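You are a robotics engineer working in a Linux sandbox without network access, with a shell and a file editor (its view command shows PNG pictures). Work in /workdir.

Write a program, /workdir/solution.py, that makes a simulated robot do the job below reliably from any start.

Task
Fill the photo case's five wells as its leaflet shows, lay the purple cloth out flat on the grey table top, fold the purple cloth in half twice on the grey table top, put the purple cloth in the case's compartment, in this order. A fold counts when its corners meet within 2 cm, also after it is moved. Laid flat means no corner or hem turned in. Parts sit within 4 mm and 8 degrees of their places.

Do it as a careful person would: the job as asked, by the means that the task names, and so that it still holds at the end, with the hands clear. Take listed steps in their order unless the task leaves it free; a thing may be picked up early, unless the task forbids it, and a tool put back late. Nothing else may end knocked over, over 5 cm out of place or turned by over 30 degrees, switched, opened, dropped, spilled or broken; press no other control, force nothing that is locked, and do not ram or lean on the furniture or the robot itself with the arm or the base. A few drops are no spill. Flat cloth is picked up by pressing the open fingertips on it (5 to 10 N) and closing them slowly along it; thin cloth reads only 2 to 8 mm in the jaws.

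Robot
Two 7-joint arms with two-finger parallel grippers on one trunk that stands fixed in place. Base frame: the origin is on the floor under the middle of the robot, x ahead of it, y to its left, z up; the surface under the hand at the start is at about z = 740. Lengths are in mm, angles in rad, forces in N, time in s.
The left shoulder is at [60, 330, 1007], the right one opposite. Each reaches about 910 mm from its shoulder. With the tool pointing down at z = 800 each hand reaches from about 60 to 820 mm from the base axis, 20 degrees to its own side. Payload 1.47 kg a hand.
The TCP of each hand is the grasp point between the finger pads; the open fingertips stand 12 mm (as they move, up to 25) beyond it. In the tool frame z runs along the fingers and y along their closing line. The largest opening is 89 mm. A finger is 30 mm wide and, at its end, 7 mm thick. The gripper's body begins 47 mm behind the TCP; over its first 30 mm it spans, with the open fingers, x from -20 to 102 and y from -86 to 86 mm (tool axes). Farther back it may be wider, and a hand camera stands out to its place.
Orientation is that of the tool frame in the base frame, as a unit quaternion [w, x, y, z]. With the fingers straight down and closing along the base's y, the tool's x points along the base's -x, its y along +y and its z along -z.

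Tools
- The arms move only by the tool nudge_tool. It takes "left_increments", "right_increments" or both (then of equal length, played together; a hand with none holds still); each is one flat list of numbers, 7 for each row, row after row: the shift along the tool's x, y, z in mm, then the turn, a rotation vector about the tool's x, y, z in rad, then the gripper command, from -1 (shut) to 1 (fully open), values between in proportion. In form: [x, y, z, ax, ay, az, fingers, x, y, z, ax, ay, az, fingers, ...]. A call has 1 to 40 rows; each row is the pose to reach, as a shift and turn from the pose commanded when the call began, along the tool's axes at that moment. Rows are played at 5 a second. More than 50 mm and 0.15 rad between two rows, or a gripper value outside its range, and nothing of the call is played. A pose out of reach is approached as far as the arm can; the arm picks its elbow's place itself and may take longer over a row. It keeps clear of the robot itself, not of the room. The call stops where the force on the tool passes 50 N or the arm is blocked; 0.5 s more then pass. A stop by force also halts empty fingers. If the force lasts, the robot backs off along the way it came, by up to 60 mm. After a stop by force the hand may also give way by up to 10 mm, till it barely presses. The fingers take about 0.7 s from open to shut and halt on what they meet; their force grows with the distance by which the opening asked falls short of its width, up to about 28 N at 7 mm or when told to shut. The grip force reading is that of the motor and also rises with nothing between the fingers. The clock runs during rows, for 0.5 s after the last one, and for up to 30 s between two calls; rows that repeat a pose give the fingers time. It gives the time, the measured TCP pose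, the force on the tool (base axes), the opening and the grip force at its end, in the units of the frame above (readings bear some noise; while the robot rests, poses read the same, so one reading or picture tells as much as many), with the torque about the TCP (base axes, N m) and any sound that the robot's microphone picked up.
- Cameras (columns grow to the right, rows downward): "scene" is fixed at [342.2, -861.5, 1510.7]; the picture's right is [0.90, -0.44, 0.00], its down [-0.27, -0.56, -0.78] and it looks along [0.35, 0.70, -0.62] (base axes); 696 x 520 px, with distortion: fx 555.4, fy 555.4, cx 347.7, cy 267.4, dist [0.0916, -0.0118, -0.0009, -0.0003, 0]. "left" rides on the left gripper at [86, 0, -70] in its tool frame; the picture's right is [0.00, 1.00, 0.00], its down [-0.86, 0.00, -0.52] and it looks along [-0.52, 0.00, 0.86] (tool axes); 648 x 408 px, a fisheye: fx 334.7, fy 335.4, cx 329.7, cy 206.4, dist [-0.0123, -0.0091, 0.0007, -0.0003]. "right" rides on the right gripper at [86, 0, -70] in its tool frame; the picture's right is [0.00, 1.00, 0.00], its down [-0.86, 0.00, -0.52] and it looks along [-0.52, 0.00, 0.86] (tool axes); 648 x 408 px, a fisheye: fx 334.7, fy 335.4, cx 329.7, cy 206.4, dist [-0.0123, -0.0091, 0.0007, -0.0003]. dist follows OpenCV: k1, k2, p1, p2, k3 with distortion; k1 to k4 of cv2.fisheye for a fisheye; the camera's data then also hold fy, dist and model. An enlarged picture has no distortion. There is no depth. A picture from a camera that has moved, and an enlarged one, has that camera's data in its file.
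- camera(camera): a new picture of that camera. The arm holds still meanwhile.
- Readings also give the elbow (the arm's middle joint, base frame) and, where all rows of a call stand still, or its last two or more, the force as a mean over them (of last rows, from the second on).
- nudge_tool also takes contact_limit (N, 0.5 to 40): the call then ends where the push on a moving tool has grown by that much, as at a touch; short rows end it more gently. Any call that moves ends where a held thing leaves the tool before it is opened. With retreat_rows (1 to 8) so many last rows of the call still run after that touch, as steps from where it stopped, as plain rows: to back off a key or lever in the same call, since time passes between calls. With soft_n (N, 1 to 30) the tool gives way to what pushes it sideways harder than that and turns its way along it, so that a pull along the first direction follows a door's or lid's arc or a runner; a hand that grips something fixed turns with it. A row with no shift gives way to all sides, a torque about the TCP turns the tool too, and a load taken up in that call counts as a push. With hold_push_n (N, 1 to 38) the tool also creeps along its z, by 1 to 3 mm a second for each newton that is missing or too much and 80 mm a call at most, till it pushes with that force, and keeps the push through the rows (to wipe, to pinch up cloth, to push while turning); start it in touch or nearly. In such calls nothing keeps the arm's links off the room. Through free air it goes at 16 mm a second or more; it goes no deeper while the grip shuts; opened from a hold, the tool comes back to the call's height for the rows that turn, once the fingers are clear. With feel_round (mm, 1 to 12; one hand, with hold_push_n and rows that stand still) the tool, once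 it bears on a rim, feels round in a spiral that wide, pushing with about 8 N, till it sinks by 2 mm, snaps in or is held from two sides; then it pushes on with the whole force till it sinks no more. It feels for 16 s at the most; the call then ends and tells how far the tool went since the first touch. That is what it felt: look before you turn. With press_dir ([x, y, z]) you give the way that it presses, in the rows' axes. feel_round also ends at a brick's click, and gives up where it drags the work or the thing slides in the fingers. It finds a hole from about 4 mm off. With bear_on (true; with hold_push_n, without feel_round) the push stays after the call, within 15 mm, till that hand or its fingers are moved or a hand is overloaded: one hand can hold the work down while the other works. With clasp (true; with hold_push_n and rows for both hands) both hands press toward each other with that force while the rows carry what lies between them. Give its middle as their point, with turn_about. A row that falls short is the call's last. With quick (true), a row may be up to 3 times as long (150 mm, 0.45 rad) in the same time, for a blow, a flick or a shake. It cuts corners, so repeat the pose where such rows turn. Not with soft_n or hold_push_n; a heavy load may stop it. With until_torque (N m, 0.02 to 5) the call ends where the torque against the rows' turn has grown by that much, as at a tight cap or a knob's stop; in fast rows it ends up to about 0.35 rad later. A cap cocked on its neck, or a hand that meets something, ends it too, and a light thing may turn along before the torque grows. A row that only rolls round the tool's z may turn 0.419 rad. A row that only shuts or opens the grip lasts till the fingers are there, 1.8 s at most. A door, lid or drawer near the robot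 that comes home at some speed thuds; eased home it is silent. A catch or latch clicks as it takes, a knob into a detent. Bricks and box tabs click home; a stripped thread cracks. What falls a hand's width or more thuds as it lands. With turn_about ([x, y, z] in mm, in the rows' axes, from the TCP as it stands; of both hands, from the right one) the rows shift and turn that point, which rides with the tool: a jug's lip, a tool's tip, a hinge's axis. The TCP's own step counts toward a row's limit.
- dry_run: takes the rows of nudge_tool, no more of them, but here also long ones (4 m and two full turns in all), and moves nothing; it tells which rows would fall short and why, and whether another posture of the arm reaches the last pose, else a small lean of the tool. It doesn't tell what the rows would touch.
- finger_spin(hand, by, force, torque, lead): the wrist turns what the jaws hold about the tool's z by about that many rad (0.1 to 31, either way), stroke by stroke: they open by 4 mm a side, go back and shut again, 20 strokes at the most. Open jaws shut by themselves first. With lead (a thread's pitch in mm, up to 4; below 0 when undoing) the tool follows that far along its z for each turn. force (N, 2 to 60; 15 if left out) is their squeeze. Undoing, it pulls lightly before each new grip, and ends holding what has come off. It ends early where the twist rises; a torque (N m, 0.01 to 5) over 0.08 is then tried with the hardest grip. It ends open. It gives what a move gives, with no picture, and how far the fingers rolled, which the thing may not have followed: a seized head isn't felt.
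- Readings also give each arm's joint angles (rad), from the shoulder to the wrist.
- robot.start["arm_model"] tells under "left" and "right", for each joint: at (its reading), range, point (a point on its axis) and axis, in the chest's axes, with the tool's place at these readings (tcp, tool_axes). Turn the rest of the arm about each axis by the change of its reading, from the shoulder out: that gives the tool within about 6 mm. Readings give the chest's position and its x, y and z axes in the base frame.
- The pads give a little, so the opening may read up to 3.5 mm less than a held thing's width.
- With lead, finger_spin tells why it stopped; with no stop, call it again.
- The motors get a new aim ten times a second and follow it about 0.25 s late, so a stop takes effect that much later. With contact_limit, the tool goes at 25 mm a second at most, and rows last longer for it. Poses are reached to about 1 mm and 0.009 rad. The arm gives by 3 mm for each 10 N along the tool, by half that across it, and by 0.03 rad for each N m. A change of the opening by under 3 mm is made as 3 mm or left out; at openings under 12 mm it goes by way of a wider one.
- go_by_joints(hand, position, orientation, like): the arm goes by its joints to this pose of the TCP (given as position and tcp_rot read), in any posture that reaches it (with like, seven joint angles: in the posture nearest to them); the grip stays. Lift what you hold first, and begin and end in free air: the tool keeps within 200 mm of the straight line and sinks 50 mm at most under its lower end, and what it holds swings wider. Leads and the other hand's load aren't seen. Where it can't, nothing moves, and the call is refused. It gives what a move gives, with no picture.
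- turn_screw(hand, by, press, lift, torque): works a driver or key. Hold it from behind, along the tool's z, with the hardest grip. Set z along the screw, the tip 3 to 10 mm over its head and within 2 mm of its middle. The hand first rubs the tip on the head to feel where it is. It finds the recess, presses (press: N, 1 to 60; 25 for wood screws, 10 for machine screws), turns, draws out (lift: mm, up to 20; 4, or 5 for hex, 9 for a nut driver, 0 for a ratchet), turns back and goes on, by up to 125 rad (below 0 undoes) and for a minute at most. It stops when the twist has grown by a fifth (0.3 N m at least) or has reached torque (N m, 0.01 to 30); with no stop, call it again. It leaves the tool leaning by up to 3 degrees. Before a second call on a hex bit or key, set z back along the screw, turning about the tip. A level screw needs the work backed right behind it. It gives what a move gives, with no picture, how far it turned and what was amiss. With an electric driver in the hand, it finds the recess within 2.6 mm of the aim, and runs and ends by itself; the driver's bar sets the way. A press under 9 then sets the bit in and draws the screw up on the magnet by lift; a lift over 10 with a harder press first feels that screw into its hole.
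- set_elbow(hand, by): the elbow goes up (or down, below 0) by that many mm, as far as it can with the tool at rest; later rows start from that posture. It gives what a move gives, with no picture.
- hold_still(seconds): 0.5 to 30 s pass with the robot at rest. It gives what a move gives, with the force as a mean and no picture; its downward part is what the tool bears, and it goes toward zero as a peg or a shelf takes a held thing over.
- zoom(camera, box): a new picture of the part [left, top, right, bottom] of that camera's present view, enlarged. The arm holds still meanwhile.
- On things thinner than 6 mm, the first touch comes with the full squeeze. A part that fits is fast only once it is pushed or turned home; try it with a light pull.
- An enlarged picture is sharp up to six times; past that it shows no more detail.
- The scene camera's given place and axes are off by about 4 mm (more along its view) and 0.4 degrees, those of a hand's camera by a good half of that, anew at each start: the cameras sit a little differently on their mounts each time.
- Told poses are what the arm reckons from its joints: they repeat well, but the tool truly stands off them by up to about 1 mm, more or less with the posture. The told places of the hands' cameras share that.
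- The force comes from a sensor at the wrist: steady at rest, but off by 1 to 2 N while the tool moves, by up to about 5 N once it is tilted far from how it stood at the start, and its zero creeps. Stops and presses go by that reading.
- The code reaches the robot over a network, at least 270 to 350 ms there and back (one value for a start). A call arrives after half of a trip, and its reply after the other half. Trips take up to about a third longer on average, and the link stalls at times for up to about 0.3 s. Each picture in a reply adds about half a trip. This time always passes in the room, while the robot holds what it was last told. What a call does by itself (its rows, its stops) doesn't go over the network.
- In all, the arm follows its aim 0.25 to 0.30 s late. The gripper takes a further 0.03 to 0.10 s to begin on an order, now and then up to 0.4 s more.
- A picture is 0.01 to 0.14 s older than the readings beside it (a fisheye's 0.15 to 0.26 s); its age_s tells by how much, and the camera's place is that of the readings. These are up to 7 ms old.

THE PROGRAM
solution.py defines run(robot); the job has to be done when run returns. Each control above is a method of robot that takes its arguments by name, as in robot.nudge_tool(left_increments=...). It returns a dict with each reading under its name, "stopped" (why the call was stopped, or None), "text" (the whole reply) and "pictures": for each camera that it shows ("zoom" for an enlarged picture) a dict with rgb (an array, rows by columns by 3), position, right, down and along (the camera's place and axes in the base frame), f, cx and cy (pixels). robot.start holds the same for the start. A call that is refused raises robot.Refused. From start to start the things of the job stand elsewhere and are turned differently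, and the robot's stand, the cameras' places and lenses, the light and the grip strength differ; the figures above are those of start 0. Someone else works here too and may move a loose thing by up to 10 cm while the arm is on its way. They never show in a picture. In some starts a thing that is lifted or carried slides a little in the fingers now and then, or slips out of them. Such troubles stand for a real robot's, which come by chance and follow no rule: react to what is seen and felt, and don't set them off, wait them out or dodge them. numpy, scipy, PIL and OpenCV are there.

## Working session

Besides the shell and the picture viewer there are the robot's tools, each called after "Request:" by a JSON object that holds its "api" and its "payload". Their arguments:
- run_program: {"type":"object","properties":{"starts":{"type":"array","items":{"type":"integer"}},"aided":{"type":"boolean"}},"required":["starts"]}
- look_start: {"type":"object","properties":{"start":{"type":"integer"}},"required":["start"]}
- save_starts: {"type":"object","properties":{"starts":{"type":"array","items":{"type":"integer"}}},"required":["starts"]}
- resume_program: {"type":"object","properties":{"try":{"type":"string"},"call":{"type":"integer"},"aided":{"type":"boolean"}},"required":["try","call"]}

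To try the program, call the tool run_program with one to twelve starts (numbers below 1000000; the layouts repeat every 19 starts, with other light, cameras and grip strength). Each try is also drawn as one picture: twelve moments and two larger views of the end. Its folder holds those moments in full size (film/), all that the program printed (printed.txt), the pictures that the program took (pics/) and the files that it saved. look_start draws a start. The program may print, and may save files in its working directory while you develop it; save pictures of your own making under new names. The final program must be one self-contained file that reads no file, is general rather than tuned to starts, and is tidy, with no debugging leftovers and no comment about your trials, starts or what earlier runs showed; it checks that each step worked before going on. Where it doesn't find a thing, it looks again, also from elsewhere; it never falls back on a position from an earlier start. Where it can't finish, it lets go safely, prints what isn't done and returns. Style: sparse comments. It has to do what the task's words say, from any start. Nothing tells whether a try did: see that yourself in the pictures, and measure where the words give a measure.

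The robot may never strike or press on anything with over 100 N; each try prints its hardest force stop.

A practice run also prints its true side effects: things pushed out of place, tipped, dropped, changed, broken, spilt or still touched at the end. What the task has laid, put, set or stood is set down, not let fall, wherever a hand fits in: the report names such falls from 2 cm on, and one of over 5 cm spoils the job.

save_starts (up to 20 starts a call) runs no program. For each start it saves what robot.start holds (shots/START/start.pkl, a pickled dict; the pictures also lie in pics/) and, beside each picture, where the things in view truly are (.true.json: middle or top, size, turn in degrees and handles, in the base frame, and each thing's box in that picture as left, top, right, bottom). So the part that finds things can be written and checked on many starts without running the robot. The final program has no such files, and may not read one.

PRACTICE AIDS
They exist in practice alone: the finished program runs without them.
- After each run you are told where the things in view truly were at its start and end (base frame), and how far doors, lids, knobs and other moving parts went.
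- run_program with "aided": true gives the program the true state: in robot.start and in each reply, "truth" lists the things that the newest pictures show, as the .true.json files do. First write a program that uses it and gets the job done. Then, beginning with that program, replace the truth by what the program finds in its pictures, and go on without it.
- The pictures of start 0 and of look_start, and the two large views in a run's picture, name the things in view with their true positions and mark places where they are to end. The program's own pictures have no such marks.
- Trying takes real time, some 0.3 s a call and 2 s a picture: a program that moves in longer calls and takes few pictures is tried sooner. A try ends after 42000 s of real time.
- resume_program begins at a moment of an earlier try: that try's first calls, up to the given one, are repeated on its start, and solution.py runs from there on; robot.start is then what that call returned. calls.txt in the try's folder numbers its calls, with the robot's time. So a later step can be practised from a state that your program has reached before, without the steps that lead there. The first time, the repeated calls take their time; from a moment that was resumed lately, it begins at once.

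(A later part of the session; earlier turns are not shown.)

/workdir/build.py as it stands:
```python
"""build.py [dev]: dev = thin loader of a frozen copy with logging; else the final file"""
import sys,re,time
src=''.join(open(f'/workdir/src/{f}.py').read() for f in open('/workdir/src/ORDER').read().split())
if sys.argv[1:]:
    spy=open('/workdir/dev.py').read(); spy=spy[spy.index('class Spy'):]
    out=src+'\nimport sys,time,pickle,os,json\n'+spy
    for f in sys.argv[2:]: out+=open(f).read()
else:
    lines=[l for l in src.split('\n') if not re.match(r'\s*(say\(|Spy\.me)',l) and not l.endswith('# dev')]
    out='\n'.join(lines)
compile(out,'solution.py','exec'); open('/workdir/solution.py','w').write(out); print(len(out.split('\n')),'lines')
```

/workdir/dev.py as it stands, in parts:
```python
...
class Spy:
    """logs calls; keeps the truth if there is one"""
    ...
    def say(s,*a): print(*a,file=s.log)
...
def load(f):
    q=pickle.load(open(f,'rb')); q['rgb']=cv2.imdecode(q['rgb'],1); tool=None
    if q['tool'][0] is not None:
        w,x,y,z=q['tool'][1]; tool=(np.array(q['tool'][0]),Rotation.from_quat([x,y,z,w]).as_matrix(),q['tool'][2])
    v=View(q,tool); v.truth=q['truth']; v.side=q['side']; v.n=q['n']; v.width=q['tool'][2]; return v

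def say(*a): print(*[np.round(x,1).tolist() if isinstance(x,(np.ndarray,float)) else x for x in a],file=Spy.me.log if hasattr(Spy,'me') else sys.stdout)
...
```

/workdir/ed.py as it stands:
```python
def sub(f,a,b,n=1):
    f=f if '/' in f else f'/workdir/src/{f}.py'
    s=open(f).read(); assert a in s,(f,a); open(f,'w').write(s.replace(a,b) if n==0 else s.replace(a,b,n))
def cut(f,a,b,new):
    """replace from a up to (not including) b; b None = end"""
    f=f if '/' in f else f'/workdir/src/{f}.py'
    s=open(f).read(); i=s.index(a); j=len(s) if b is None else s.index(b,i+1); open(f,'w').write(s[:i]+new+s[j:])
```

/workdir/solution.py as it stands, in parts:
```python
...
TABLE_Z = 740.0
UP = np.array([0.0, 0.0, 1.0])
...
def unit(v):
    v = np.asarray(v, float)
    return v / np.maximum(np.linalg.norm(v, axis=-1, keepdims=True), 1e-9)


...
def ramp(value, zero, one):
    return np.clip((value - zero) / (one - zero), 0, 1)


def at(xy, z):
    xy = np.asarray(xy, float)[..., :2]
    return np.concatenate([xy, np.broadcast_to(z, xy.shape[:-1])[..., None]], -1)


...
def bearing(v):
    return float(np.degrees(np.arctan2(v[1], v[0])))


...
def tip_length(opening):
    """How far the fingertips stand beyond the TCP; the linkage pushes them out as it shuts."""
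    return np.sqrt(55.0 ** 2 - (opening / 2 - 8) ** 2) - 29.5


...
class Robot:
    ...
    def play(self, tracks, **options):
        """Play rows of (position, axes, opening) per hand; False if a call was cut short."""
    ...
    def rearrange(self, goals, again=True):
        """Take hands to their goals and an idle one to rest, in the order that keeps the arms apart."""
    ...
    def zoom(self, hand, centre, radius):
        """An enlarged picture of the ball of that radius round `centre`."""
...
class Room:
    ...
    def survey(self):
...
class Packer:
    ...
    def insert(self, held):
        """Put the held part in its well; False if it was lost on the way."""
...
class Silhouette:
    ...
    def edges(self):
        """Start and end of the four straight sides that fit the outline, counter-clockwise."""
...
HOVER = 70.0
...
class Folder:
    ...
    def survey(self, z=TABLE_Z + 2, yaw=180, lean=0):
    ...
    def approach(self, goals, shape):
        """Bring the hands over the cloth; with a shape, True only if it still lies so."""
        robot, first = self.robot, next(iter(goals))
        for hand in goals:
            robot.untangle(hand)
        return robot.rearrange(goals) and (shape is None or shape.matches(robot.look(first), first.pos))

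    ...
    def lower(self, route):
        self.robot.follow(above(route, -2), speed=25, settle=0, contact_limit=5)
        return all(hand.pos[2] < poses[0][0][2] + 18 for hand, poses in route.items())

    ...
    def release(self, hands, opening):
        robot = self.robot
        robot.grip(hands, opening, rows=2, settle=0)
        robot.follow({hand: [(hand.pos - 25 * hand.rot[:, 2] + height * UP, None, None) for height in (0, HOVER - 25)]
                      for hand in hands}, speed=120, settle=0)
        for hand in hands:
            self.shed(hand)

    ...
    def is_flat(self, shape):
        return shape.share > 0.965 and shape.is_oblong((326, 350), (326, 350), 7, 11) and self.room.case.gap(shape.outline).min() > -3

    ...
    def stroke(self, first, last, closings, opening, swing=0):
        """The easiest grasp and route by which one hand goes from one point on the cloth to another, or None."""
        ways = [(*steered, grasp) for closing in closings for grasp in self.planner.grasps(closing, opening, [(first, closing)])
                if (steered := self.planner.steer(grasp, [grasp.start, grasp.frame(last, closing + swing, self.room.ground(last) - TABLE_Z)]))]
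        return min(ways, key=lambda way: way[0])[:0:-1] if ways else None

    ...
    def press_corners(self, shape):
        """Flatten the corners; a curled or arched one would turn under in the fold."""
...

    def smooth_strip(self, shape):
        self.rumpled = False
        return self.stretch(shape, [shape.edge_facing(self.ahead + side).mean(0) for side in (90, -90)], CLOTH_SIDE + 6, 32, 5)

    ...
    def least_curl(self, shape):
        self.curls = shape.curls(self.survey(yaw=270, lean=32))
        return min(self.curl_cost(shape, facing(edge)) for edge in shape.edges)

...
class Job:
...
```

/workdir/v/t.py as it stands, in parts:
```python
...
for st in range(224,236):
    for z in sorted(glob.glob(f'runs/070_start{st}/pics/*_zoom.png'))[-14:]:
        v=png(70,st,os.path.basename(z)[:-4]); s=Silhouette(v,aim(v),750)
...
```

View /workdir/v/a.png

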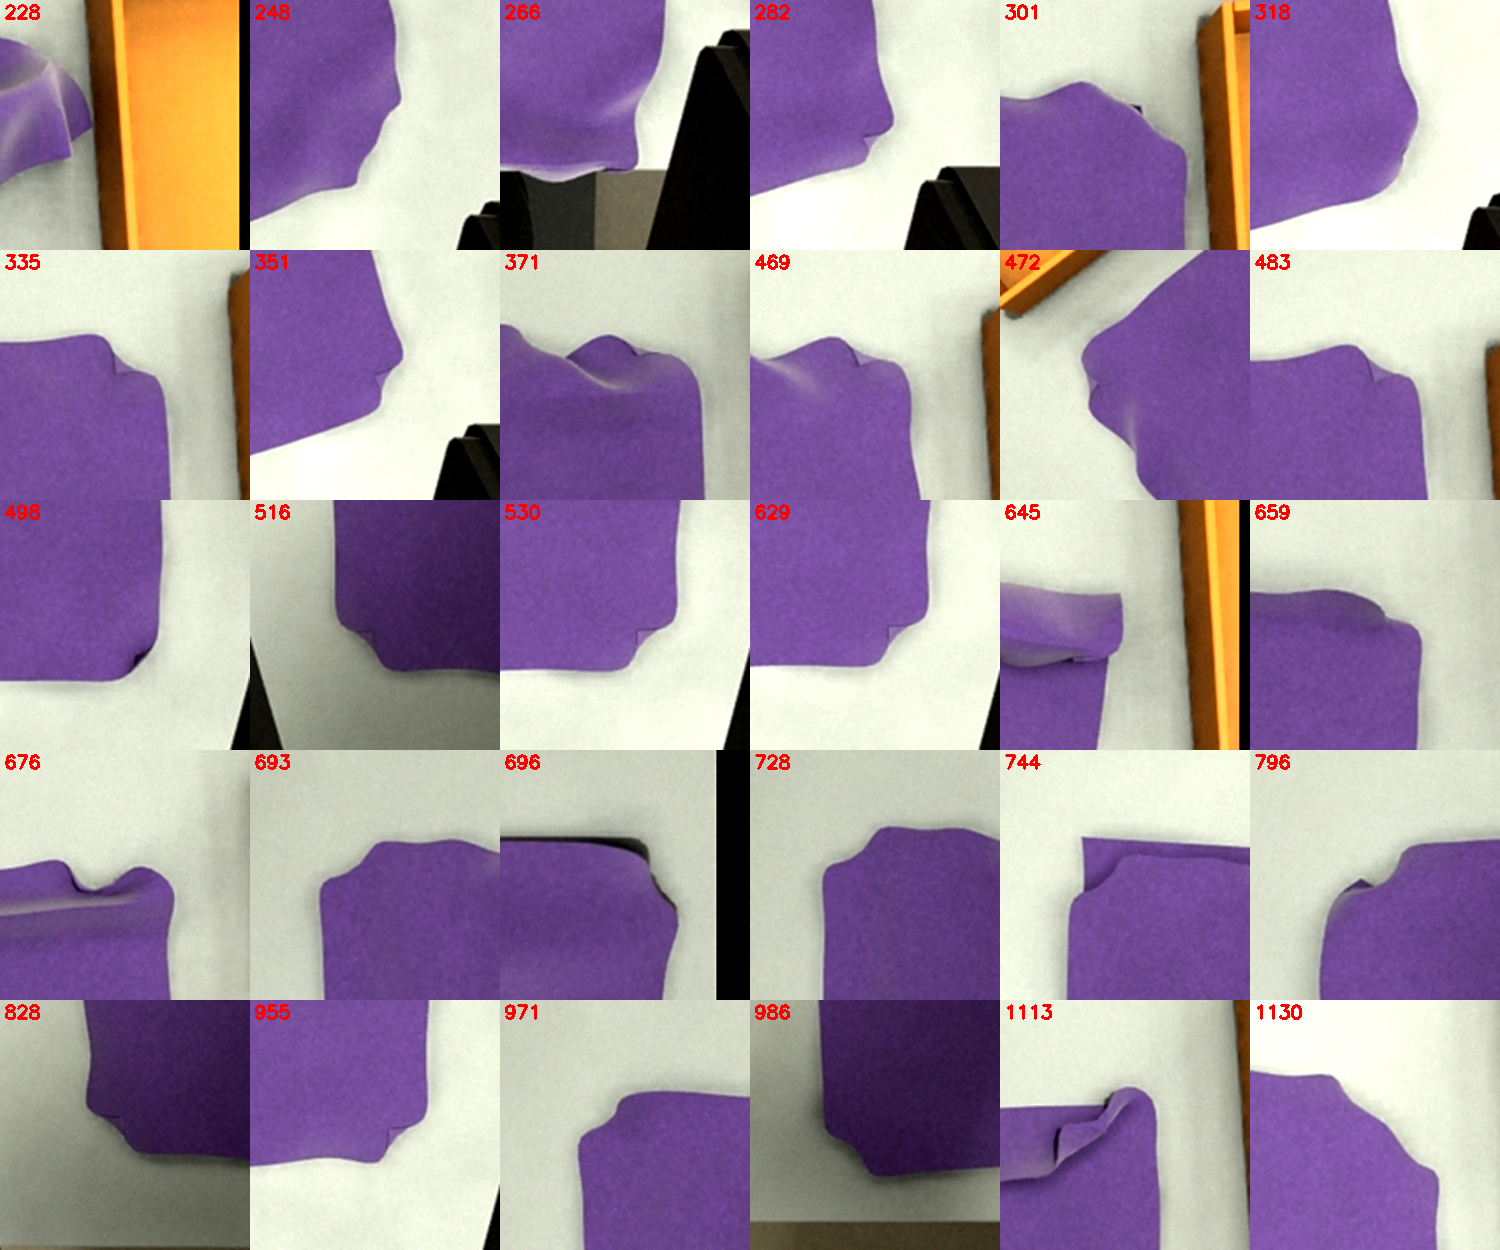

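```bash
cd /workdir; ls v | grep -E "src_|^p7" | tr '\n' ' '; grep -n -A28 "def iron" v/p72.py | head -70; grep -h -i "iron" runs/063_*/log.txt runs/064_*/log.txt | head -20; sed -n 255,275p runs/075_start247/calls.txt; grep -c -E "camera|zoom" runs/075_start247/calls.txt
```

```text
p70.py p71.py p72.py p73.py p74.py p75.py p76.py p77.py p78.py p79.py src_041 src_048 src_053 src_054 src_055 src_062 src_063 src_064 src_065 src_066 src_066b src_067 src_068 src_069 src_070 src_072 src_074 55:cut('cloth','    def iron(self','    def square_up(self','''    def iron(self, shape, corner, pad=5, opening=26, arch=7):
56-        """Sweep a corner out flat and arch it a little between the fingertips, which takes a curl out; False if it is out of reach."""
57-        robot, outward = self.robot, unit(corner - shape.centre)
58-        way = self.stroke(corner - 75 * outward, corner - (pad + opening / 2) * outward, [bearing(outward)], opening)
59-        say("  iron", bool(way), pad, opening, arch, way and [round(angle_between(p[1][:, 2], -UP)) for p in way[1][way[0].hands[0]]])
60-        if way:
61-            (hand, (first, last)), = way[1].items()
62-            if self.approach({hand: (first[0] + HOVER * UP, first[1], opening)}, None):
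63-                robot.follow({hand: [(first[0] + 20 * UP, None, None), (first[0] + 3.5 * UP, None, None), (last[0] + 3.5 * UP, last[1], None)]},
64-                             speed=60)
65-                robot.play({hand: [(hand.pos, hand.rot, opening - arch * (row > 4)) for row in range(9)]}, hold_push_n=PINCH_FORCE)
66-                say("  arched", hand.side, hand.width, robot.zoom(hand, at(corner, TABLE_Z), 45) and Spy.me.n)
67-                Spy.me.cloth()
68-                robot.move(hand, hand.pos + HOVER * UP, speed=120, settle=0)
69-                say("  ironed", robot.zoom(hand, at(corner, TABLE_Z), 45) and Spy.me.n)
70-                Spy.me.cloth()
71-        return bool(way)
72-
73-''')
74-cut('cloth','    def lure_packet(self','    def is_strip(self','''    def lure_packet(self, centres, goal):
75-        tidied = centres + TIDY_PULL * heading(goal)
76-        right = np.linalg.norm(tidied - self.robot.right.shoulder[:2], axis=-1)
77-        turning = np.min(list(self.turning(tidied, goal).values()), axis=0)
78-        first, last = (self.room.case.gap(middles + 88 * heading(goal)) for middles in (centres, tidied))
79-        return (excess(turning, 30) + excess(right - 600, 200) + excess(62 - first, 8) + np.minimum(excess(62 - last, 12), 5)
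80-                + excess(self.room.table.gap(tidied + 88 * heading(goal)) + 50, 30))
81-
82-    def by_the_middles(self, shape, insets, opening):
83-        """Grasps on the middles of two opposite long edges, the one that trailed last coming first."""
IRON [[669.0, 73.0]] [2.0, -8.0, -22.799999237060547, -6.599999904632568]
  iron True 5 26 7 [0, 0]
  ironed 59
IRON [[375.0, -78.0]] [1.0, -16.399999618530273, -32.20000076293945, -1.0]
  iron True 5 26 7 [0, 0]
  ironed 98
  iron True 3 24 9 [0, 0]
  ironed 144
  iron True 6 24 9 [0, 0]
  ironed 150
  iron True 6 29 5 [0, 0]
  ironed 156
  iron True 3 29 5 [0, 0]
  ironed 162
  iron True 3 29 9 [0, 0]
  ironed 168
  iron True 6 29 9 [0, 0]
  ironed 174
IRON [[646.0, 89.0]] [-6.400000095367432, -2.200000047683716, -27.799999237060547, -4.0]
  iron True 5 26 7 [0, 0]
255 650.2 s zoom
256 662.3 s nudge_tool
257 666.5 s nudge_tool
258 670.7 s nudge_tool
259 672.0 s nudge_tool
260 678.2 s nudge_tool
261 683.4 s nudge_tool
262 686.0 s nudge_tool
263 687.3 s nudge_tool
264 688.9 s nudge_tool
265 689.3 s camera
266 689.8 s camera
267 695.7 s nudge_tool
268 697.4 s nudge_tool
269 697.7 s camera
270 698.3 s zoom
271 707.5 s set_elbow
272 711.4 s nudge_tool
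273 715.6 s nudge_tool
274 728.6 s nudge_tool
275 730.4 s nudge_tool
295
```

```bash
cd /workdir && sed -n '/class Spy/,$p' dev.py; cat v/x_log.py; awk '$4=="zoom"{printf "%s ",$1}' runs/075_start247/calls.txt; echo; ls runs/075_start247/pics/*_zoom.png | sed 's/.*\///; s/_zoom.png//' | sort -n | tr '\n' ' '
```

```text
class Spy:
    """logs calls; keeps the truth if there is one"""
    def __init__(s,api):
        Spy.me=s; s._a=api; s.start=dict(api.start); s.Refused=api.Refused; s.n=0; s.truth={}; s.pics=[]; s.state=s.start
        s.no=int(os.getcwd().split('start')[-1]); s0=f'/workdir/v/start{s.no}.pkl'
        if s.start.get('t')==0: pickle.dump(s.start,open(s0,'wb'))
        else:
            s0=pickle.load(open(s0,'rb')); s.start['arm_model']=s0['arm_model']; s.start['pictures']=s0['pictures']
        s.log=open('log.txt','w',buffering=1); s._t(s.start); s.t0=time.time()
        if 'left_position' not in s.start: s.start.update({k:v for k,v in s.hold_still(seconds=0.5).items() if k!='pictures'})
    def _t(s,r):
        for t in r.get('truth') or []: s.truth[t['name']]=t
    def say(s,*a): print(*a,file=s.log)
    def __getattr__(s,name):
        def call(**kw):
            if time.time()-s.t0>getattr(Spy,'cap',9e9): Spy.cap=9e9; raise GiveUp('CAP')
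            t=time.time(); r=getattr(s._a,name)(**kw); s.n+=1; s._t(r)
            opts={k:(len(v)//7 if k.endswith('increments') else np.round(v).tolist() if k=='box' else v) for k,v in kw.items()}
            line=f"[{s.n}] {name} {opts} real={time.time()-t:.1f}/{time.time()-s.t0:.0f}".replace('_increments','').replace("'",'').replace('nudge_tool ','')
            if 'left_position' in r:
                s.state=r
                line+=f" t={r['t']}"
                for h in ('left','right'):
                    if h+'_increments' in kw or kw.get('hand')==h: line+=f" {h[0].upper()}{r[h+'_position']} F{r[h+'_ft_force']} w{r[h+'_width']} q{np.round(r[h+'_joint angles'],1).tolist()}".replace(', ',',')
                extra=[l for l in r['text'].split('\n') if not l.startswith(('left_','right_','t:','chest','left joints','right joints'))]
                if extra: line+=' !! '+str(extra)[:170]
            elif name=='dry_run': line+=r['text']
            for c,p in r.get('pictures',{}).items():
                side=kw.get('camera'); q=dict(p); q['rgb']=cv2.imencode('.png',p['rgb'])[1]
                q.update(n=s.n,side=side,truth=dict(s.truth),tool=[s.state.get(f'{side}_{k}') for k in ('position','tcp_rot','width')])
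                os.makedirs('pk',exist_ok=True); pickle.dump(q,open(f'pk/{s.n:03d}.pkl','wb'))
            s.say(line)
            return r
        return call
    def cloth(s):
        t=s.truth.get('purple cloth')
        if t: s.say('   true',np.int32(t['own_corners']).tolist(),t['lies_open'],t['top_z'],'d',[round(norm(np.subtract(t['own_corners'][i],t['own_corners'][j]))) for i,j in ((0,1),(1,2),(2,3),(3,0),(0,2),(1,3))]); return np.array(t['own_corners'])
def cam_pose(cam_at,yaw,pitch):
    R=tool_axes(yaw,pitch); return np.array(cam_at,float)-R@CAMERA_IN_TOOL,R
def load(f):
    q=pickle.load(open(f,'rb')); q['rgb']=cv2.imdecode(q['rgb'],1); tool=None
    if q['tool'][0] is not None:
        w,x,y,z=q['tool'][1]; tool=(np.array(q['tool'][0]),Rotation.from_quat([x,y,z,w]).as_matrix(),q['tool'][2])
    v=View(q,tool); v.truth=q['truth']; v.side=q['side']; v.n=q['n']; v.width=q['tool'][2]; return v

def say(*a): print(*[np.round(x,1).tolist() if isinstance(x,(np.ndarray,float)) else x for x in a],file=Spy.me.log if hasattr(Spy,'me') else sys.stdout)
class TrueRoom:
    def __init__(s,x):
        sys.path.insert(0,'/workdir'); T={}
        for c in ['scene','left','right']:
            for t in json.load(open(f'/workdir/shots/{x.no%19}/pics/000_{c}.true.json'))['things']: T[t['name']]=t
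        s.table=Box(T['grey table top']['top'],0,787,910); c=T['orange photo case']; s.case=Box(c['centre'],c['yaw']+90,336,216,766); s.cloth=np.array(T['purple cloth']['centre'][:2])
import glob
def views(d): return [load(f) for f in sorted(glob.glob(d+'/pk/*.pkl'))]

Spy.cap=85*60
_bw0=Planner.best_way
def _bw(self,grasps,sheet,*a,**k):
    self.way=_bw0(self,grasps,sheet,*a,**k); self.sheet=sheet; return self.way
Planner.best_way=_bw
def _true(): return np.array(Spy.me.truth['purple cloth']['own_corners'])
_fold0=Folder.fold
def _fold(self,shape):
    C=_true(); r=_fold0(self,shape); self.order=None
    if r:
        self.top=(C[:,:2]-C[:,:2].mean(0))@heading(self.planner.way[0].ahead)<0
        say('  F1Z',[('T' if t else 'B')+str(round(z-741)) for t,z in zip(self.top,C[:,2])])
    return r
Folder.fold=_fold
def _rep(f,name,goal,side):
    C=_true()[f.order]; m=C.mean(0); D=C-m; a=heading(goal)
    say('  REP',name,'fwd',(D[:,:2]@a).round(),'lat',(side*D[:,:2]@left_of(a)).round(),'z',(C[:,2]-741).round(),'max',round(np.linalg.norm(C[:,None]-C,axis=2).max()),[h.width for h in f.robot.hands])
_pd0=Folder.pinch_doubled
def _pd(self,grasp,route,shape):
    C=_true(); front=(C[:,:2]-grasp.middle)@heading(grasp.ahead)>0
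    pick=lambda t,f:int(np.argmax((self.top==t)&(front==f)))
    self.order=[pick(1,1),pick(0,1),pick(0,0),pick(1,0)]; self.side=side=grasp.sides[0]
    say('  STRIP lat',(side*(C[self.order,:2]-C[:,:2].mean(0))@heading(grasp.ahead+90)).round(),'along',((C[self.order,:2]-grasp.middle)@heading(grasp.ahead)).round(),'z',C[self.order,2]-741,'inset',round(shape.depth(grasp.start[1][0])))
    return _pd0(self,grasp,route,shape)
Folder.pinch_doubled=_pd
_survey0=Folder.survey
def _survey(self,*a,**k):
    s=_survey0(self,*a,**k)
    if getattr(self,'order',None) and s.share<0.3: _rep(self,'seen',self.ahead,self.side)
    return s
Folder.survey=_survey
6 8 10 12 14 18 20 23 27 28 34 36 38 40 45 47 50 54 55 61 63 67 69 71 73 77 79 82 86 87 93 95 99 101 103 105 108 112 113 119 121 125 127 129 131 134 138 139 145 147 151 153 156 173 189 207 223 237 255 270 286 301 319 334 349 365 380 395 412 415 426 440 457 471 486 502 518 534 550 566 581 595 611 628 631 662 677 696 712 728 744 759 773 788 803 819 835 851 867 883 899 913 928 944 959 974 990 1006 1022 1038 1054 
007 009 012 015 017 023 025 029 034 036 044 046 049 051 058 060 064 069 070 078 081 086 089 092 094 099 101 105 110 111 118 120 125 127 130 132 135 140 141 148 150 155 157 159 162 165 169 171 177 180 184 186 190 210 228 248 266 282 301 318 335 351 371 387 402 419 435 451 469 472 483 498 516 530 546 563 579 596 613 629 645 659 676 693 696 728 744 763 780 796 812 828 842 858 873 890 906 922 939 955 971 986 1001 1017 1033 1048 1064 1081 1097 1113 1130 
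```

```bash
cd /workdir && for f in runs/063_*/log.txt; do grep -E "^IRON|iron|arched|^   true|^survey" $f | grep -A9 -B2 "^IRON" | cut -c1-170 | sed "s|^|${f:5:13} |"; done | head -90
```

```text
063_start139/ survey [502.0, 227.8] 94.2 [([644.0, 83.0], 2.6), ([668.0, 403.0], 1.0), ([332.0, 391.0], 0.2), ([345.0, 64.0], 0.5)] [331, 328, 320, 342]
063_start139/    true [[659, 398, 763], [619, 98, 741], [339, 56, 741], [334, 393, 741]] 0.91 763.0 d [303, 283, 337, 326, 469, 410]
063_start139/ IRON [[669.0, 73.0]] [2.0, -8.0, -22.799999237060547, -6.599999904632568]
063_start139/   iron True 5 26 7 [0, 0]
063_start139/   arched left 18.9 57
063_start139/    true [[700, 369, 750], [650, 71, 740], [380, 15, 741], [362, 351, 741]] 0.96 753.0 d [302, 276, 336, 339, 477, 402]
063_start139/   ironed 59
063_start139/    true [[699, 369, 750], [650, 73, 741], [380, 15, 741], [362, 351, 741]] 0.96 754.0 d [300, 276, 336, 338, 477, 400]
063_start139/ survey [540.2, 195.7] 98.3 [([713.0, 106.0], 3.7), ([700.0, 368.0], 0.4), ([363.0, 350.0], 0.0), ([386.0, 22.0], 0.6)] [344, 331, 335, 345]
063_start139/    true [[699, 369, 750], [650, 73, 741], [380, 15, 741], [362, 351, 741]] 0.96 754.0 d [300, 276, 336, 338, 477, 400]
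063_start139/    true [[682, 364, 751], [635, 64, 741], [406, 22, 747], [381, 351, 743]] 0.87 764.0 d [304, 233, 330, 301, 439, 383]
063_start139/    true [[702, 300, 755], [723, -31, 788], [704, -9, 1071], [706, 310, 1065]] 0.1 1091.0 d [333, 284, 319, 310, 442, 440]
063_start139/ --
063_start139/ survey [519.4, 116.7] 98.2 [([701.0, 43.0], 3.3), ([668.0, 304.0], 0.2), ([332.0, 264.0], 0.0), ([371.0, -59.0], 0.5)] [341, 327, 342, 342]
063_start139/    true [[664, 307, 752], [645, 6, 743], [372, -50, 772], [330, 262, 741]] 0.95 772.0 d [302, 280, 316, 337, 462, 406]
063_start139/ IRON [[375.0, -78.0]] [1.0, -16.399999618530273, -32.20000076293945, -1.0]
063_start139/   iron True 5 26 7 [0, 0]
063_start139/   arched left 18.9 96
063_start139/    true [[656, 280, 752], [626, -17, 744], [356, -90, 768], [321, 244, 741]] 0.94 771.0 d [299, 281, 337, 337, 477, 401]
063_start139/   ironed 98
063_start139/    true [[656, 280, 752], [626, -17, 744], [352, -77, 767], [321, 244, 741]] 0.94 767.0 d [299, 281, 324, 337, 469, 401]
063_start139/ survey [505.5, 96.1] 97.0 [([683.0, 19.0], 3.3), ([659.0, 278.0], 0.1), ([324.0, 246.0], 0.0), ([353.0, -73.0], 0.9)] [344, 324, 338, 340]
063_start139/    true [[656, 280, 752], [626, -17, 744], [352, -77, 767], [321, 244, 741]] 0.94 767.0 d [299, 281, 324, 337, 469, 401]
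063_start139/    true [[648, 262, 765], [627, -15, 745], [345, -76, 741], [324, 229, 743]] 0.91 765.0 d [279, 289, 306, 326, 455, 389]
063_start139/    true [[632, -50, 1092], [616, -66, 767], [306, -55, 758], [318, -60, 1071]] 0.13 1092.0 d [326, 310, 313, 315, 467, 426]
063_start140/ survey [472.9, 236.4] 97.3 [([570.0, 66.0], 3.4), ([632.0, 424.0], 0.1), ([290.0, 386.0], 0.4), ([331.0, 43.0], 0.0)] [347, 320, 331, 346]
063_start140/    true [[628, 420, 741], [588, 117, 741], [328, 40, 741], [291, 377, 741]] 0.93 770.0 d [306, 271, 339, 340, 484, 395]
063_start140/ IRON [[646.0, 89.0]] [-6.400000095367432, -2.200000047683716, -27.799999237060547, -4.0]
063_start140/   iron True 5 26 7 [0, 0]
063_start140/   arched left 18.4 100
063_start140/    true [[657, 398, 741], [618, 105, 740], [360, 23, 741], [322, 362, 741]] 0.91 774.0 d [296, 271, 341, 337, 478, 392]
063_start140/   ironed 102
063_start140/    true [[657, 398, 741], [615, 108, 742], [359, 23, 741], [322, 362, 741]] 0.92 774.0 d [293, 270, 341, 337, 479, 388]
063_start140/ survey [504.4, 220.3] 96.1 [([611.0, 40.0], 1.6), ([686.0, 131.0], 2.5), ([662.0, 401.0], 0.0), ([323.0, 370.0], 0.4), ([365.0, 22.0], 0.0), ([488.0, 73.0], 4)] [330, 331
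063_start140/    true [[657, 398, 741], [615, 108, 742], [359, 23, 741], [322, 362, 741]] 0.92 774.0 d [293, 270, 341, 337, 479, 388]
063_start140/    true [[614, 423, 741], [606, 112, 744], [383, 32, 741], [344, 352, 744]] 0.85 777.0 d [311, 237, 322, 279, 454, 355]
063_start140/    true [[713, 453, 768], [667, 126, 781], [690, 104, 1069], [689, 422, 1070]] 0.12 1088.0 d [330, 290, 318, 305, 461, 414]
063_start140/ --
063_start140/ survey [451.9, 297.5] 95.6 [([610.0, 128.0], 0.0), ([618.0, 454.0], 1.2), ([290.0, 456.0], 0.0), ([269.0, 149.0], 0.3)] [345, 341, 336, 307]
063_start140/    true [[290, 460, 705], [622, 455, 739], [601, 132, 763], [273, 148, 741]] 0.94 763.0 d [334, 325, 329, 315, 456, 465]
063_start140/ IRON [] [-6.599999904632568, -4.199999809265137, -5.599999904632568, -1.0]
063_start140/    true [[299, 470, 723], [605, 448, 741], [561, 119, 761], [290, 152, 749]] 0.87 765.0 d [307, 333, 273, 319, 440, 432]
063_start140/    true [[692, 423, 1045], [700, 438, 763], [721, 111, 777], [687, 118, 1075]] 0.1 1090.0 d [283, 328, 300, 307, 412, 447]
063_start140/    true [[691, 425, 1044], [674, 439, 763], [691, 111, 774], [686, 115, 1075]] 0.1 1090.0 d [282, 329, 301, 312, 414, 450]
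063_start140/    true [[305, 414, 763], [618, 432, 741], [598, 96, 759], [327, 113, 783]] 0.85 799.0 d [314, 337, 273, 302, 432, 434]
063_start140/ survey [419.8, 268.9] 99.2 [([571.0, 86.0], 0.0), ([594.0, 428.0], 0.0), ([260.0, 440.0], 2.0), ([244.0, 112.0], 0.0)] [327, 352, 338, 337]
063_start140/    true [[266, 440, 741], [590, 424, 741], [564, 89, 759], [245, 113, 742]] 0.96 759.0 d [324, 336, 320, 328, 461, 464]
063_start140/ IRON [[596.0, 434.0]] [1.399999976158142, -2.799999952316284, -8.399999618530273, -6.400000095367432]
063_start140/   iron True 5 26 7 [0, 0]
063_start140/   arched left 18.8 154
063_start140/    true [[267, 442, 741], [596, 424, 741], [566, 91, 759], [244, 113, 742]] 0.98 759.0 d [329, 335, 323, 330, 461, 470]
063_start140/   ironed 156
063_start140/    true [[267, 442, 741], [596, 426, 741], [566, 91, 759], [244, 113, 742]] 0.98 759.0 d [329, 337, 323, 330, 461, 471]
063_start140/ survey [419.5, 270.1] 100.7 [([572.0, 88.0], 0.0), ([601.0, 432.0], 0.1), ([261.0, 429.0], 1.2), ([244.0, 115.0], 0.2)] [339, 352, 340, 334]
063_start140/    true [[267, 442, 741], [596, 426, 741], [566, 91, 759], [244, 113, 742]] 0.98 759.0 d [329, 337, 323, 330, 461, 471]
063_start140/    true [[285, 448, 745], [583, 425, 741], [554, 87, 743], [259, 113, 741]] 0.91 757.0 d [299, 339, 296, 336, 450, 450]
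063_start140/    true [[263, 428, 761], [267, 432, 1070], [267, 99, 1070], [288, 108, 764]] 0.12 1084.0 d [309, 333, 307, 321, 451, 446]
063_start141/ survey [469.6, 148.0] 99.6 [([619.0, -10.0], 1.4), ([642.0, 318.0], 0.2), ([304.0, 319.0], 0.0), ([302.0, -26.0], 0.0)] [340, 334, 340, 343]
063_start141/    true [[642, 312, 741], [611, -3, 741], [295, -29, 739], [300, 315, 741]] 1.0 754.0 d [317, 317, 344, 342, 487, 445]
063_start141/ IRON [[639.0, -18.0]] [-5.0, -19.399999618530273, -4.199999809265137, -2.200000047683716]
063_start141/   iron True 5 26 7 [0, 0]
063_start141/   arched left 16.4 84
063_start141/    true [[667, 289, 741], [637, -29, 741], [321, -51, 741], [327, 292, 741]] 0.98 751.0 d [319, 317, 343, 340, 485, 446]
063_start141/   ironed 86
063_start141/    true [[667, 289, 741], [637, -28, 741], [321, -51, 741], [327, 292, 741]] 0.99 753.0 d [318, 317, 343, 340, 485, 446]
063_start141/ survey [496.5, 124.5] 99.6 [([648.0, -39.0], 1.8), ([666.0, 295.0], 0.1), ([331.0, 296.0], 0.0), ([328.0, -47.0], 0.6)] [340, 339, 339, 341]
063_start141/    true [[667, 289, 741], [637, -28, 741], [321, -51, 741], [327, 292, 741]] 0.99 753.0 d [318, 317, 343, 340, 485, 446]
063_start141/    true [[665, 276, 741], [638, -10, 741], [320, -28, 741], [335, 279, 743]] 0.93 759.0 d [287, 319, 307, 330, 460, 419]
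063_start141/    true [[645, -45, 1072], [638, -26, 791], [318, -40, 759], [324, -45, 1071]] 0.12 1087.0 d [282, 322, 312, 321, 453, 421]
063_start141/ --
063_start141/ survey [485.1, 218.5] 97.7 [([640.0, 58.0], 1.6), ([654.0, 386.0], 0.3), ([322.0, 388.0], 0.1), ([316.0, 49.0], 0.0)] [341, 329, 333, 340]
063_start141/    true [[651, 381, 741], [626, 69, 741], [309, 45, 741], [323, 387, 741]] 0.98 753.0 d [313, 318, 342, 328, 479, 439]
063_start141/ IRON [[655.0, 54.0]] [-3.5999999046325684, -20.200000762939453, -2.799999952316284, -4.400000095367432]
063_start141/   iron True 5 26 7 [0, 0]
063_start141/   arched left 16.8 111
063_start141/    true [[659, 380, 741], [633, 70, 740], [318, 37, 741], [327, 378, 741]] 1.0 754.0 d [311, 317, 341, 332, 484, 434]
063_start141/   ironed 113
063_start141/    true [[659, 380, 741], [632, 67, 741], [318, 37, 741], [327, 378, 741]] 1.0 752.0 d [314, 315, 341, 332, 484, 436]
063_start141/ survey [493.0, 212.4] 99.1 [([639.0, 45.0], 2.1), ([665.0, 73.0], 2.2), ([662.0, 382.0], 0.0), ([325.0, 380.0], 0.2), ([325.0, 41.0], 0.0)] [338, 342, 338, 337]
063_start141/    true [[659, 380, 741], [632, 67, 741], [318, 37, 741], [327, 378, 741]] 1.0 752.0 d [314, 315, 341, 332, 484, 436]
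063_start141/    true [[668, 357, 741], [630, 64, 742], [323, 58, 741], [334, 360, 741]] 0.89 764.0 d [295, 307, 302, 334, 457, 419]
063_start141/    true [[342, 348, 775], [369, 300, 1072], [370, 5, 1069], [373, 14, 760]] 0.12 1096.0 d [302, 295, 309, 336, 453, 423]
063_start141/ --
063_start141/ survey [519.7, 167.4] 97.0 [([682.0, -11.0], 0.2), ([687.0, 317.0], 1.6), ([365.0, 349.0], 0.1), ([348.0, 9.0], 0.0)] [338, 338, 319, 342]
063_start141/    true [[363, 345, 741], [668, 303, 741], [684, -13, 741], [343, 7, 741]] 0.97 757.0 d [308, 316, 342, 339, 481, 440]
063_start141/ IRON [] [-4.199999809265137, -4.199999809265137, -5.0, -4.400000095367432]
063_start141/    true [[366, 329, 741], [672, 283, 741], [687, 3, 742], [348, 26, 744]] 0.91 759.0 d [309, 280, 340, 304, 458, 414]
063_start141/    true [[374, -13, 758], [367, 300, 776], [370, 321, 1074], [368, -8, 1068]] 0.12 1088.0 d [314, 299, 329, 310, 460, 424]
063_start141/    true [[314, -15, 741], [315, 327, 741], [614, 326, 784], [615, -12, 777]] 0.92 797.0 d [342, 302, 338, 303, 456, 454]
063_start141/ survey [513.5, 156.8] 100.2 [([682.0, -12.0], 0.2), ([683.0, 329.0], 0.0), ([343.0, 326.0], 0.1), ([346.0, -14.0], 0.0)] [341, 341, 337, 340]
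```

```bash
cd /workdir && cp -r src v/src_075 && cat > v/p90.py <<'EOF'
import sys; sys.path.insert(0,'/workdir')
from ed import *
sub('cloth','''    def smooth_strip(self''','''    def sweep_corners(self, shape):
        """Turn dog-ears out: one fingertip pins the cloth while the other slides over the corner; True if that was tried."""
        swept = False
        for corner in shape.edges[:, 0]:
            inward, depth = at(unit(shape.centre - corner), 0), -shape.depth(corner)
            middle = corner + (2 * depth - 6) * inward[:2]
            way = 6 < depth < 32 and self.stroke(middle, middle, [bearing(inward)], 80)
            say("  SWEEP", corner, depth, bool(way))
            if way:
                (hand, ((position, rot, _), _)), = way[1].items()
                rows = [(position + (80 - width) / 2 * inward + (tip_length(80) - tip_length(width)) * rot[:, 2], rot, width)
                        for width in 14 + 66 * ramp(np.arange(15), 2, 13)]
                if self.approach({hand: (rows[0][0] + HOVER * UP, rot, 14)}, None):
                    if self.lower({hand: rows[:1]}):
                        swept = True
                        self.robot.play({hand: [(hand.pos + row[0] - rows[0][0], *row[1:]) for row in rows]}, hold_push_n=5)
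                    self.release([hand], hand.opening)
        return swept

    def smooth_strip(self''')
EOF
python3 v/p90.py && cat > v/e76.py <<'EOF'
def _look(f,xy):
    hand=f.robot.left; say('  ZOOM',f.robot.zoom(hand,at(xy,TABLE_Z),50) and Spy.me.n)
def _work(self):
    robot,room,f=self.robot,self.room,self.folder
    robot.rearrange({}); room.survey()
    shape=f.survey(); say('FLAT',f.is_flat(shape))
    for k in range(2):
        if not f.sweep_corners(shape): break
        shape=f.survey(); say('FLAT',f.is_flat(shape))
    f.least_curl(shape); f.press_corners(shape); shape=f.survey(); say('FLAT',f.is_flat(shape)); f.least_curl(shape)
Job.work=_work
EOF
ls v/start247.pkl v/start228.pkl 2>&1; python3 build.py dev v/e76.py
```

```text
ls: cannot access 'v/start247.pkl': No such file or directory
ls: cannot access 'v/start228.pkl': No such file or directory
2523 lines
```

Request:
{"api": "save_starts", "payload": {"starts": [247]}}

```text
shots/247: start.pkl, pics/000_scene.true.json, pics/000_right.true.json, pics/000_left.true.json
```

```bash
cd /workdir && cp shots/247/start.pkl v/start247.pkl && python3 -c "
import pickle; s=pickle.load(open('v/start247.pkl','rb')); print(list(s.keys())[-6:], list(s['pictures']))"
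```

```text
['right_joint angles', 'right_elbow', 'chest position', 'chest axes', 'pictures', 'arm_model'] ['scene', 'right', 'left']
```

Request:
{"api": "resume_program", "payload": {"try": "075_start247", "call": 268, "aided": true}}

```text
start 247: the program ran to its end; ended at 832 s after 59 calls; force stops 0; side effects: none; picture: runs/077_start247/film.png
truly, at the start (base frame, mm): orange photo case middle [561.0, -133.0, 753.0], turned -84.0 degrees; puck light middle [625.0, -392.0, 765.0], turned -102.0 degrees; macro lens middle [380.0, -341.0, 768.0], turned -102.0 degrees; ball head middle [435.0, -373.0, 777.0], turned 132.0 degrees; putty pot middle [562.0, -387.0, 767.0], turned -48.0 degrees; lens spray middle [497.0, -365.0, 780.0], turned -102.0 degrees; purple cloth middle [423.0, 136.0, 759.0], its own corners [[456.0, 253.0, 741.0], [487.0, 131.0, 741.0], [344.0, 104.0, 741.0], [334.0, 107.0, 741.0]], 25% lying open; grey table top top [699.0, -10.0, 740.0], turned 90.0 degrees; case's compartment top [617.0, -127.0, 745.0], turned -84.0 degrees; narrow plywood board middle [510.0, -368.0, 744.0], turned -102.0 degrees; cross coupler middle [645.0, -535.0, 753.0], turned -45.0 degrees
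truly, at the end (base frame, mm): orange photo case middle [561.0, -133.0, 753.0], turned -84.0 degrees; puck light middle [447.0, -76.0, 768.0], turned -44.0 degrees; macro lens middle [428.0, -146.0, 771.0], turned -72.0 degrees; ball head middle [486.0, -148.0, 780.0], turned 162.0 degrees; putty pot middle [435.0, -217.0, 770.0], turned -18.0 degrees; lens spray middle [492.0, -209.0, 783.0], turned -87.0 degrees; purple cloth middle [469.0, 163.0, 740.0], its own corners [[685.0, 46.0, 741.0], [366.0, -30.0, 747.0], [272.0, 274.0, 709.0], [582.0, 373.0, 747.0]], 99% lying open; grey table top top [699.0, -10.0, 740.0], turned 90.0 degrees; case's compartment top [617.0, -127.0, 745.0], turned -84.0 degrees; narrow plywood board middle [510.0, -368.0, 744.0], turned -102.0 degrees; cross coupler middle [645.0, -535.0, 753.0], turned -45.0 degrees; teal gear motor middle [645.0, -636.0, 758.0], turned -90.0 degrees
Done: the wells are filled and the cloth lies folded in the compartment.
```

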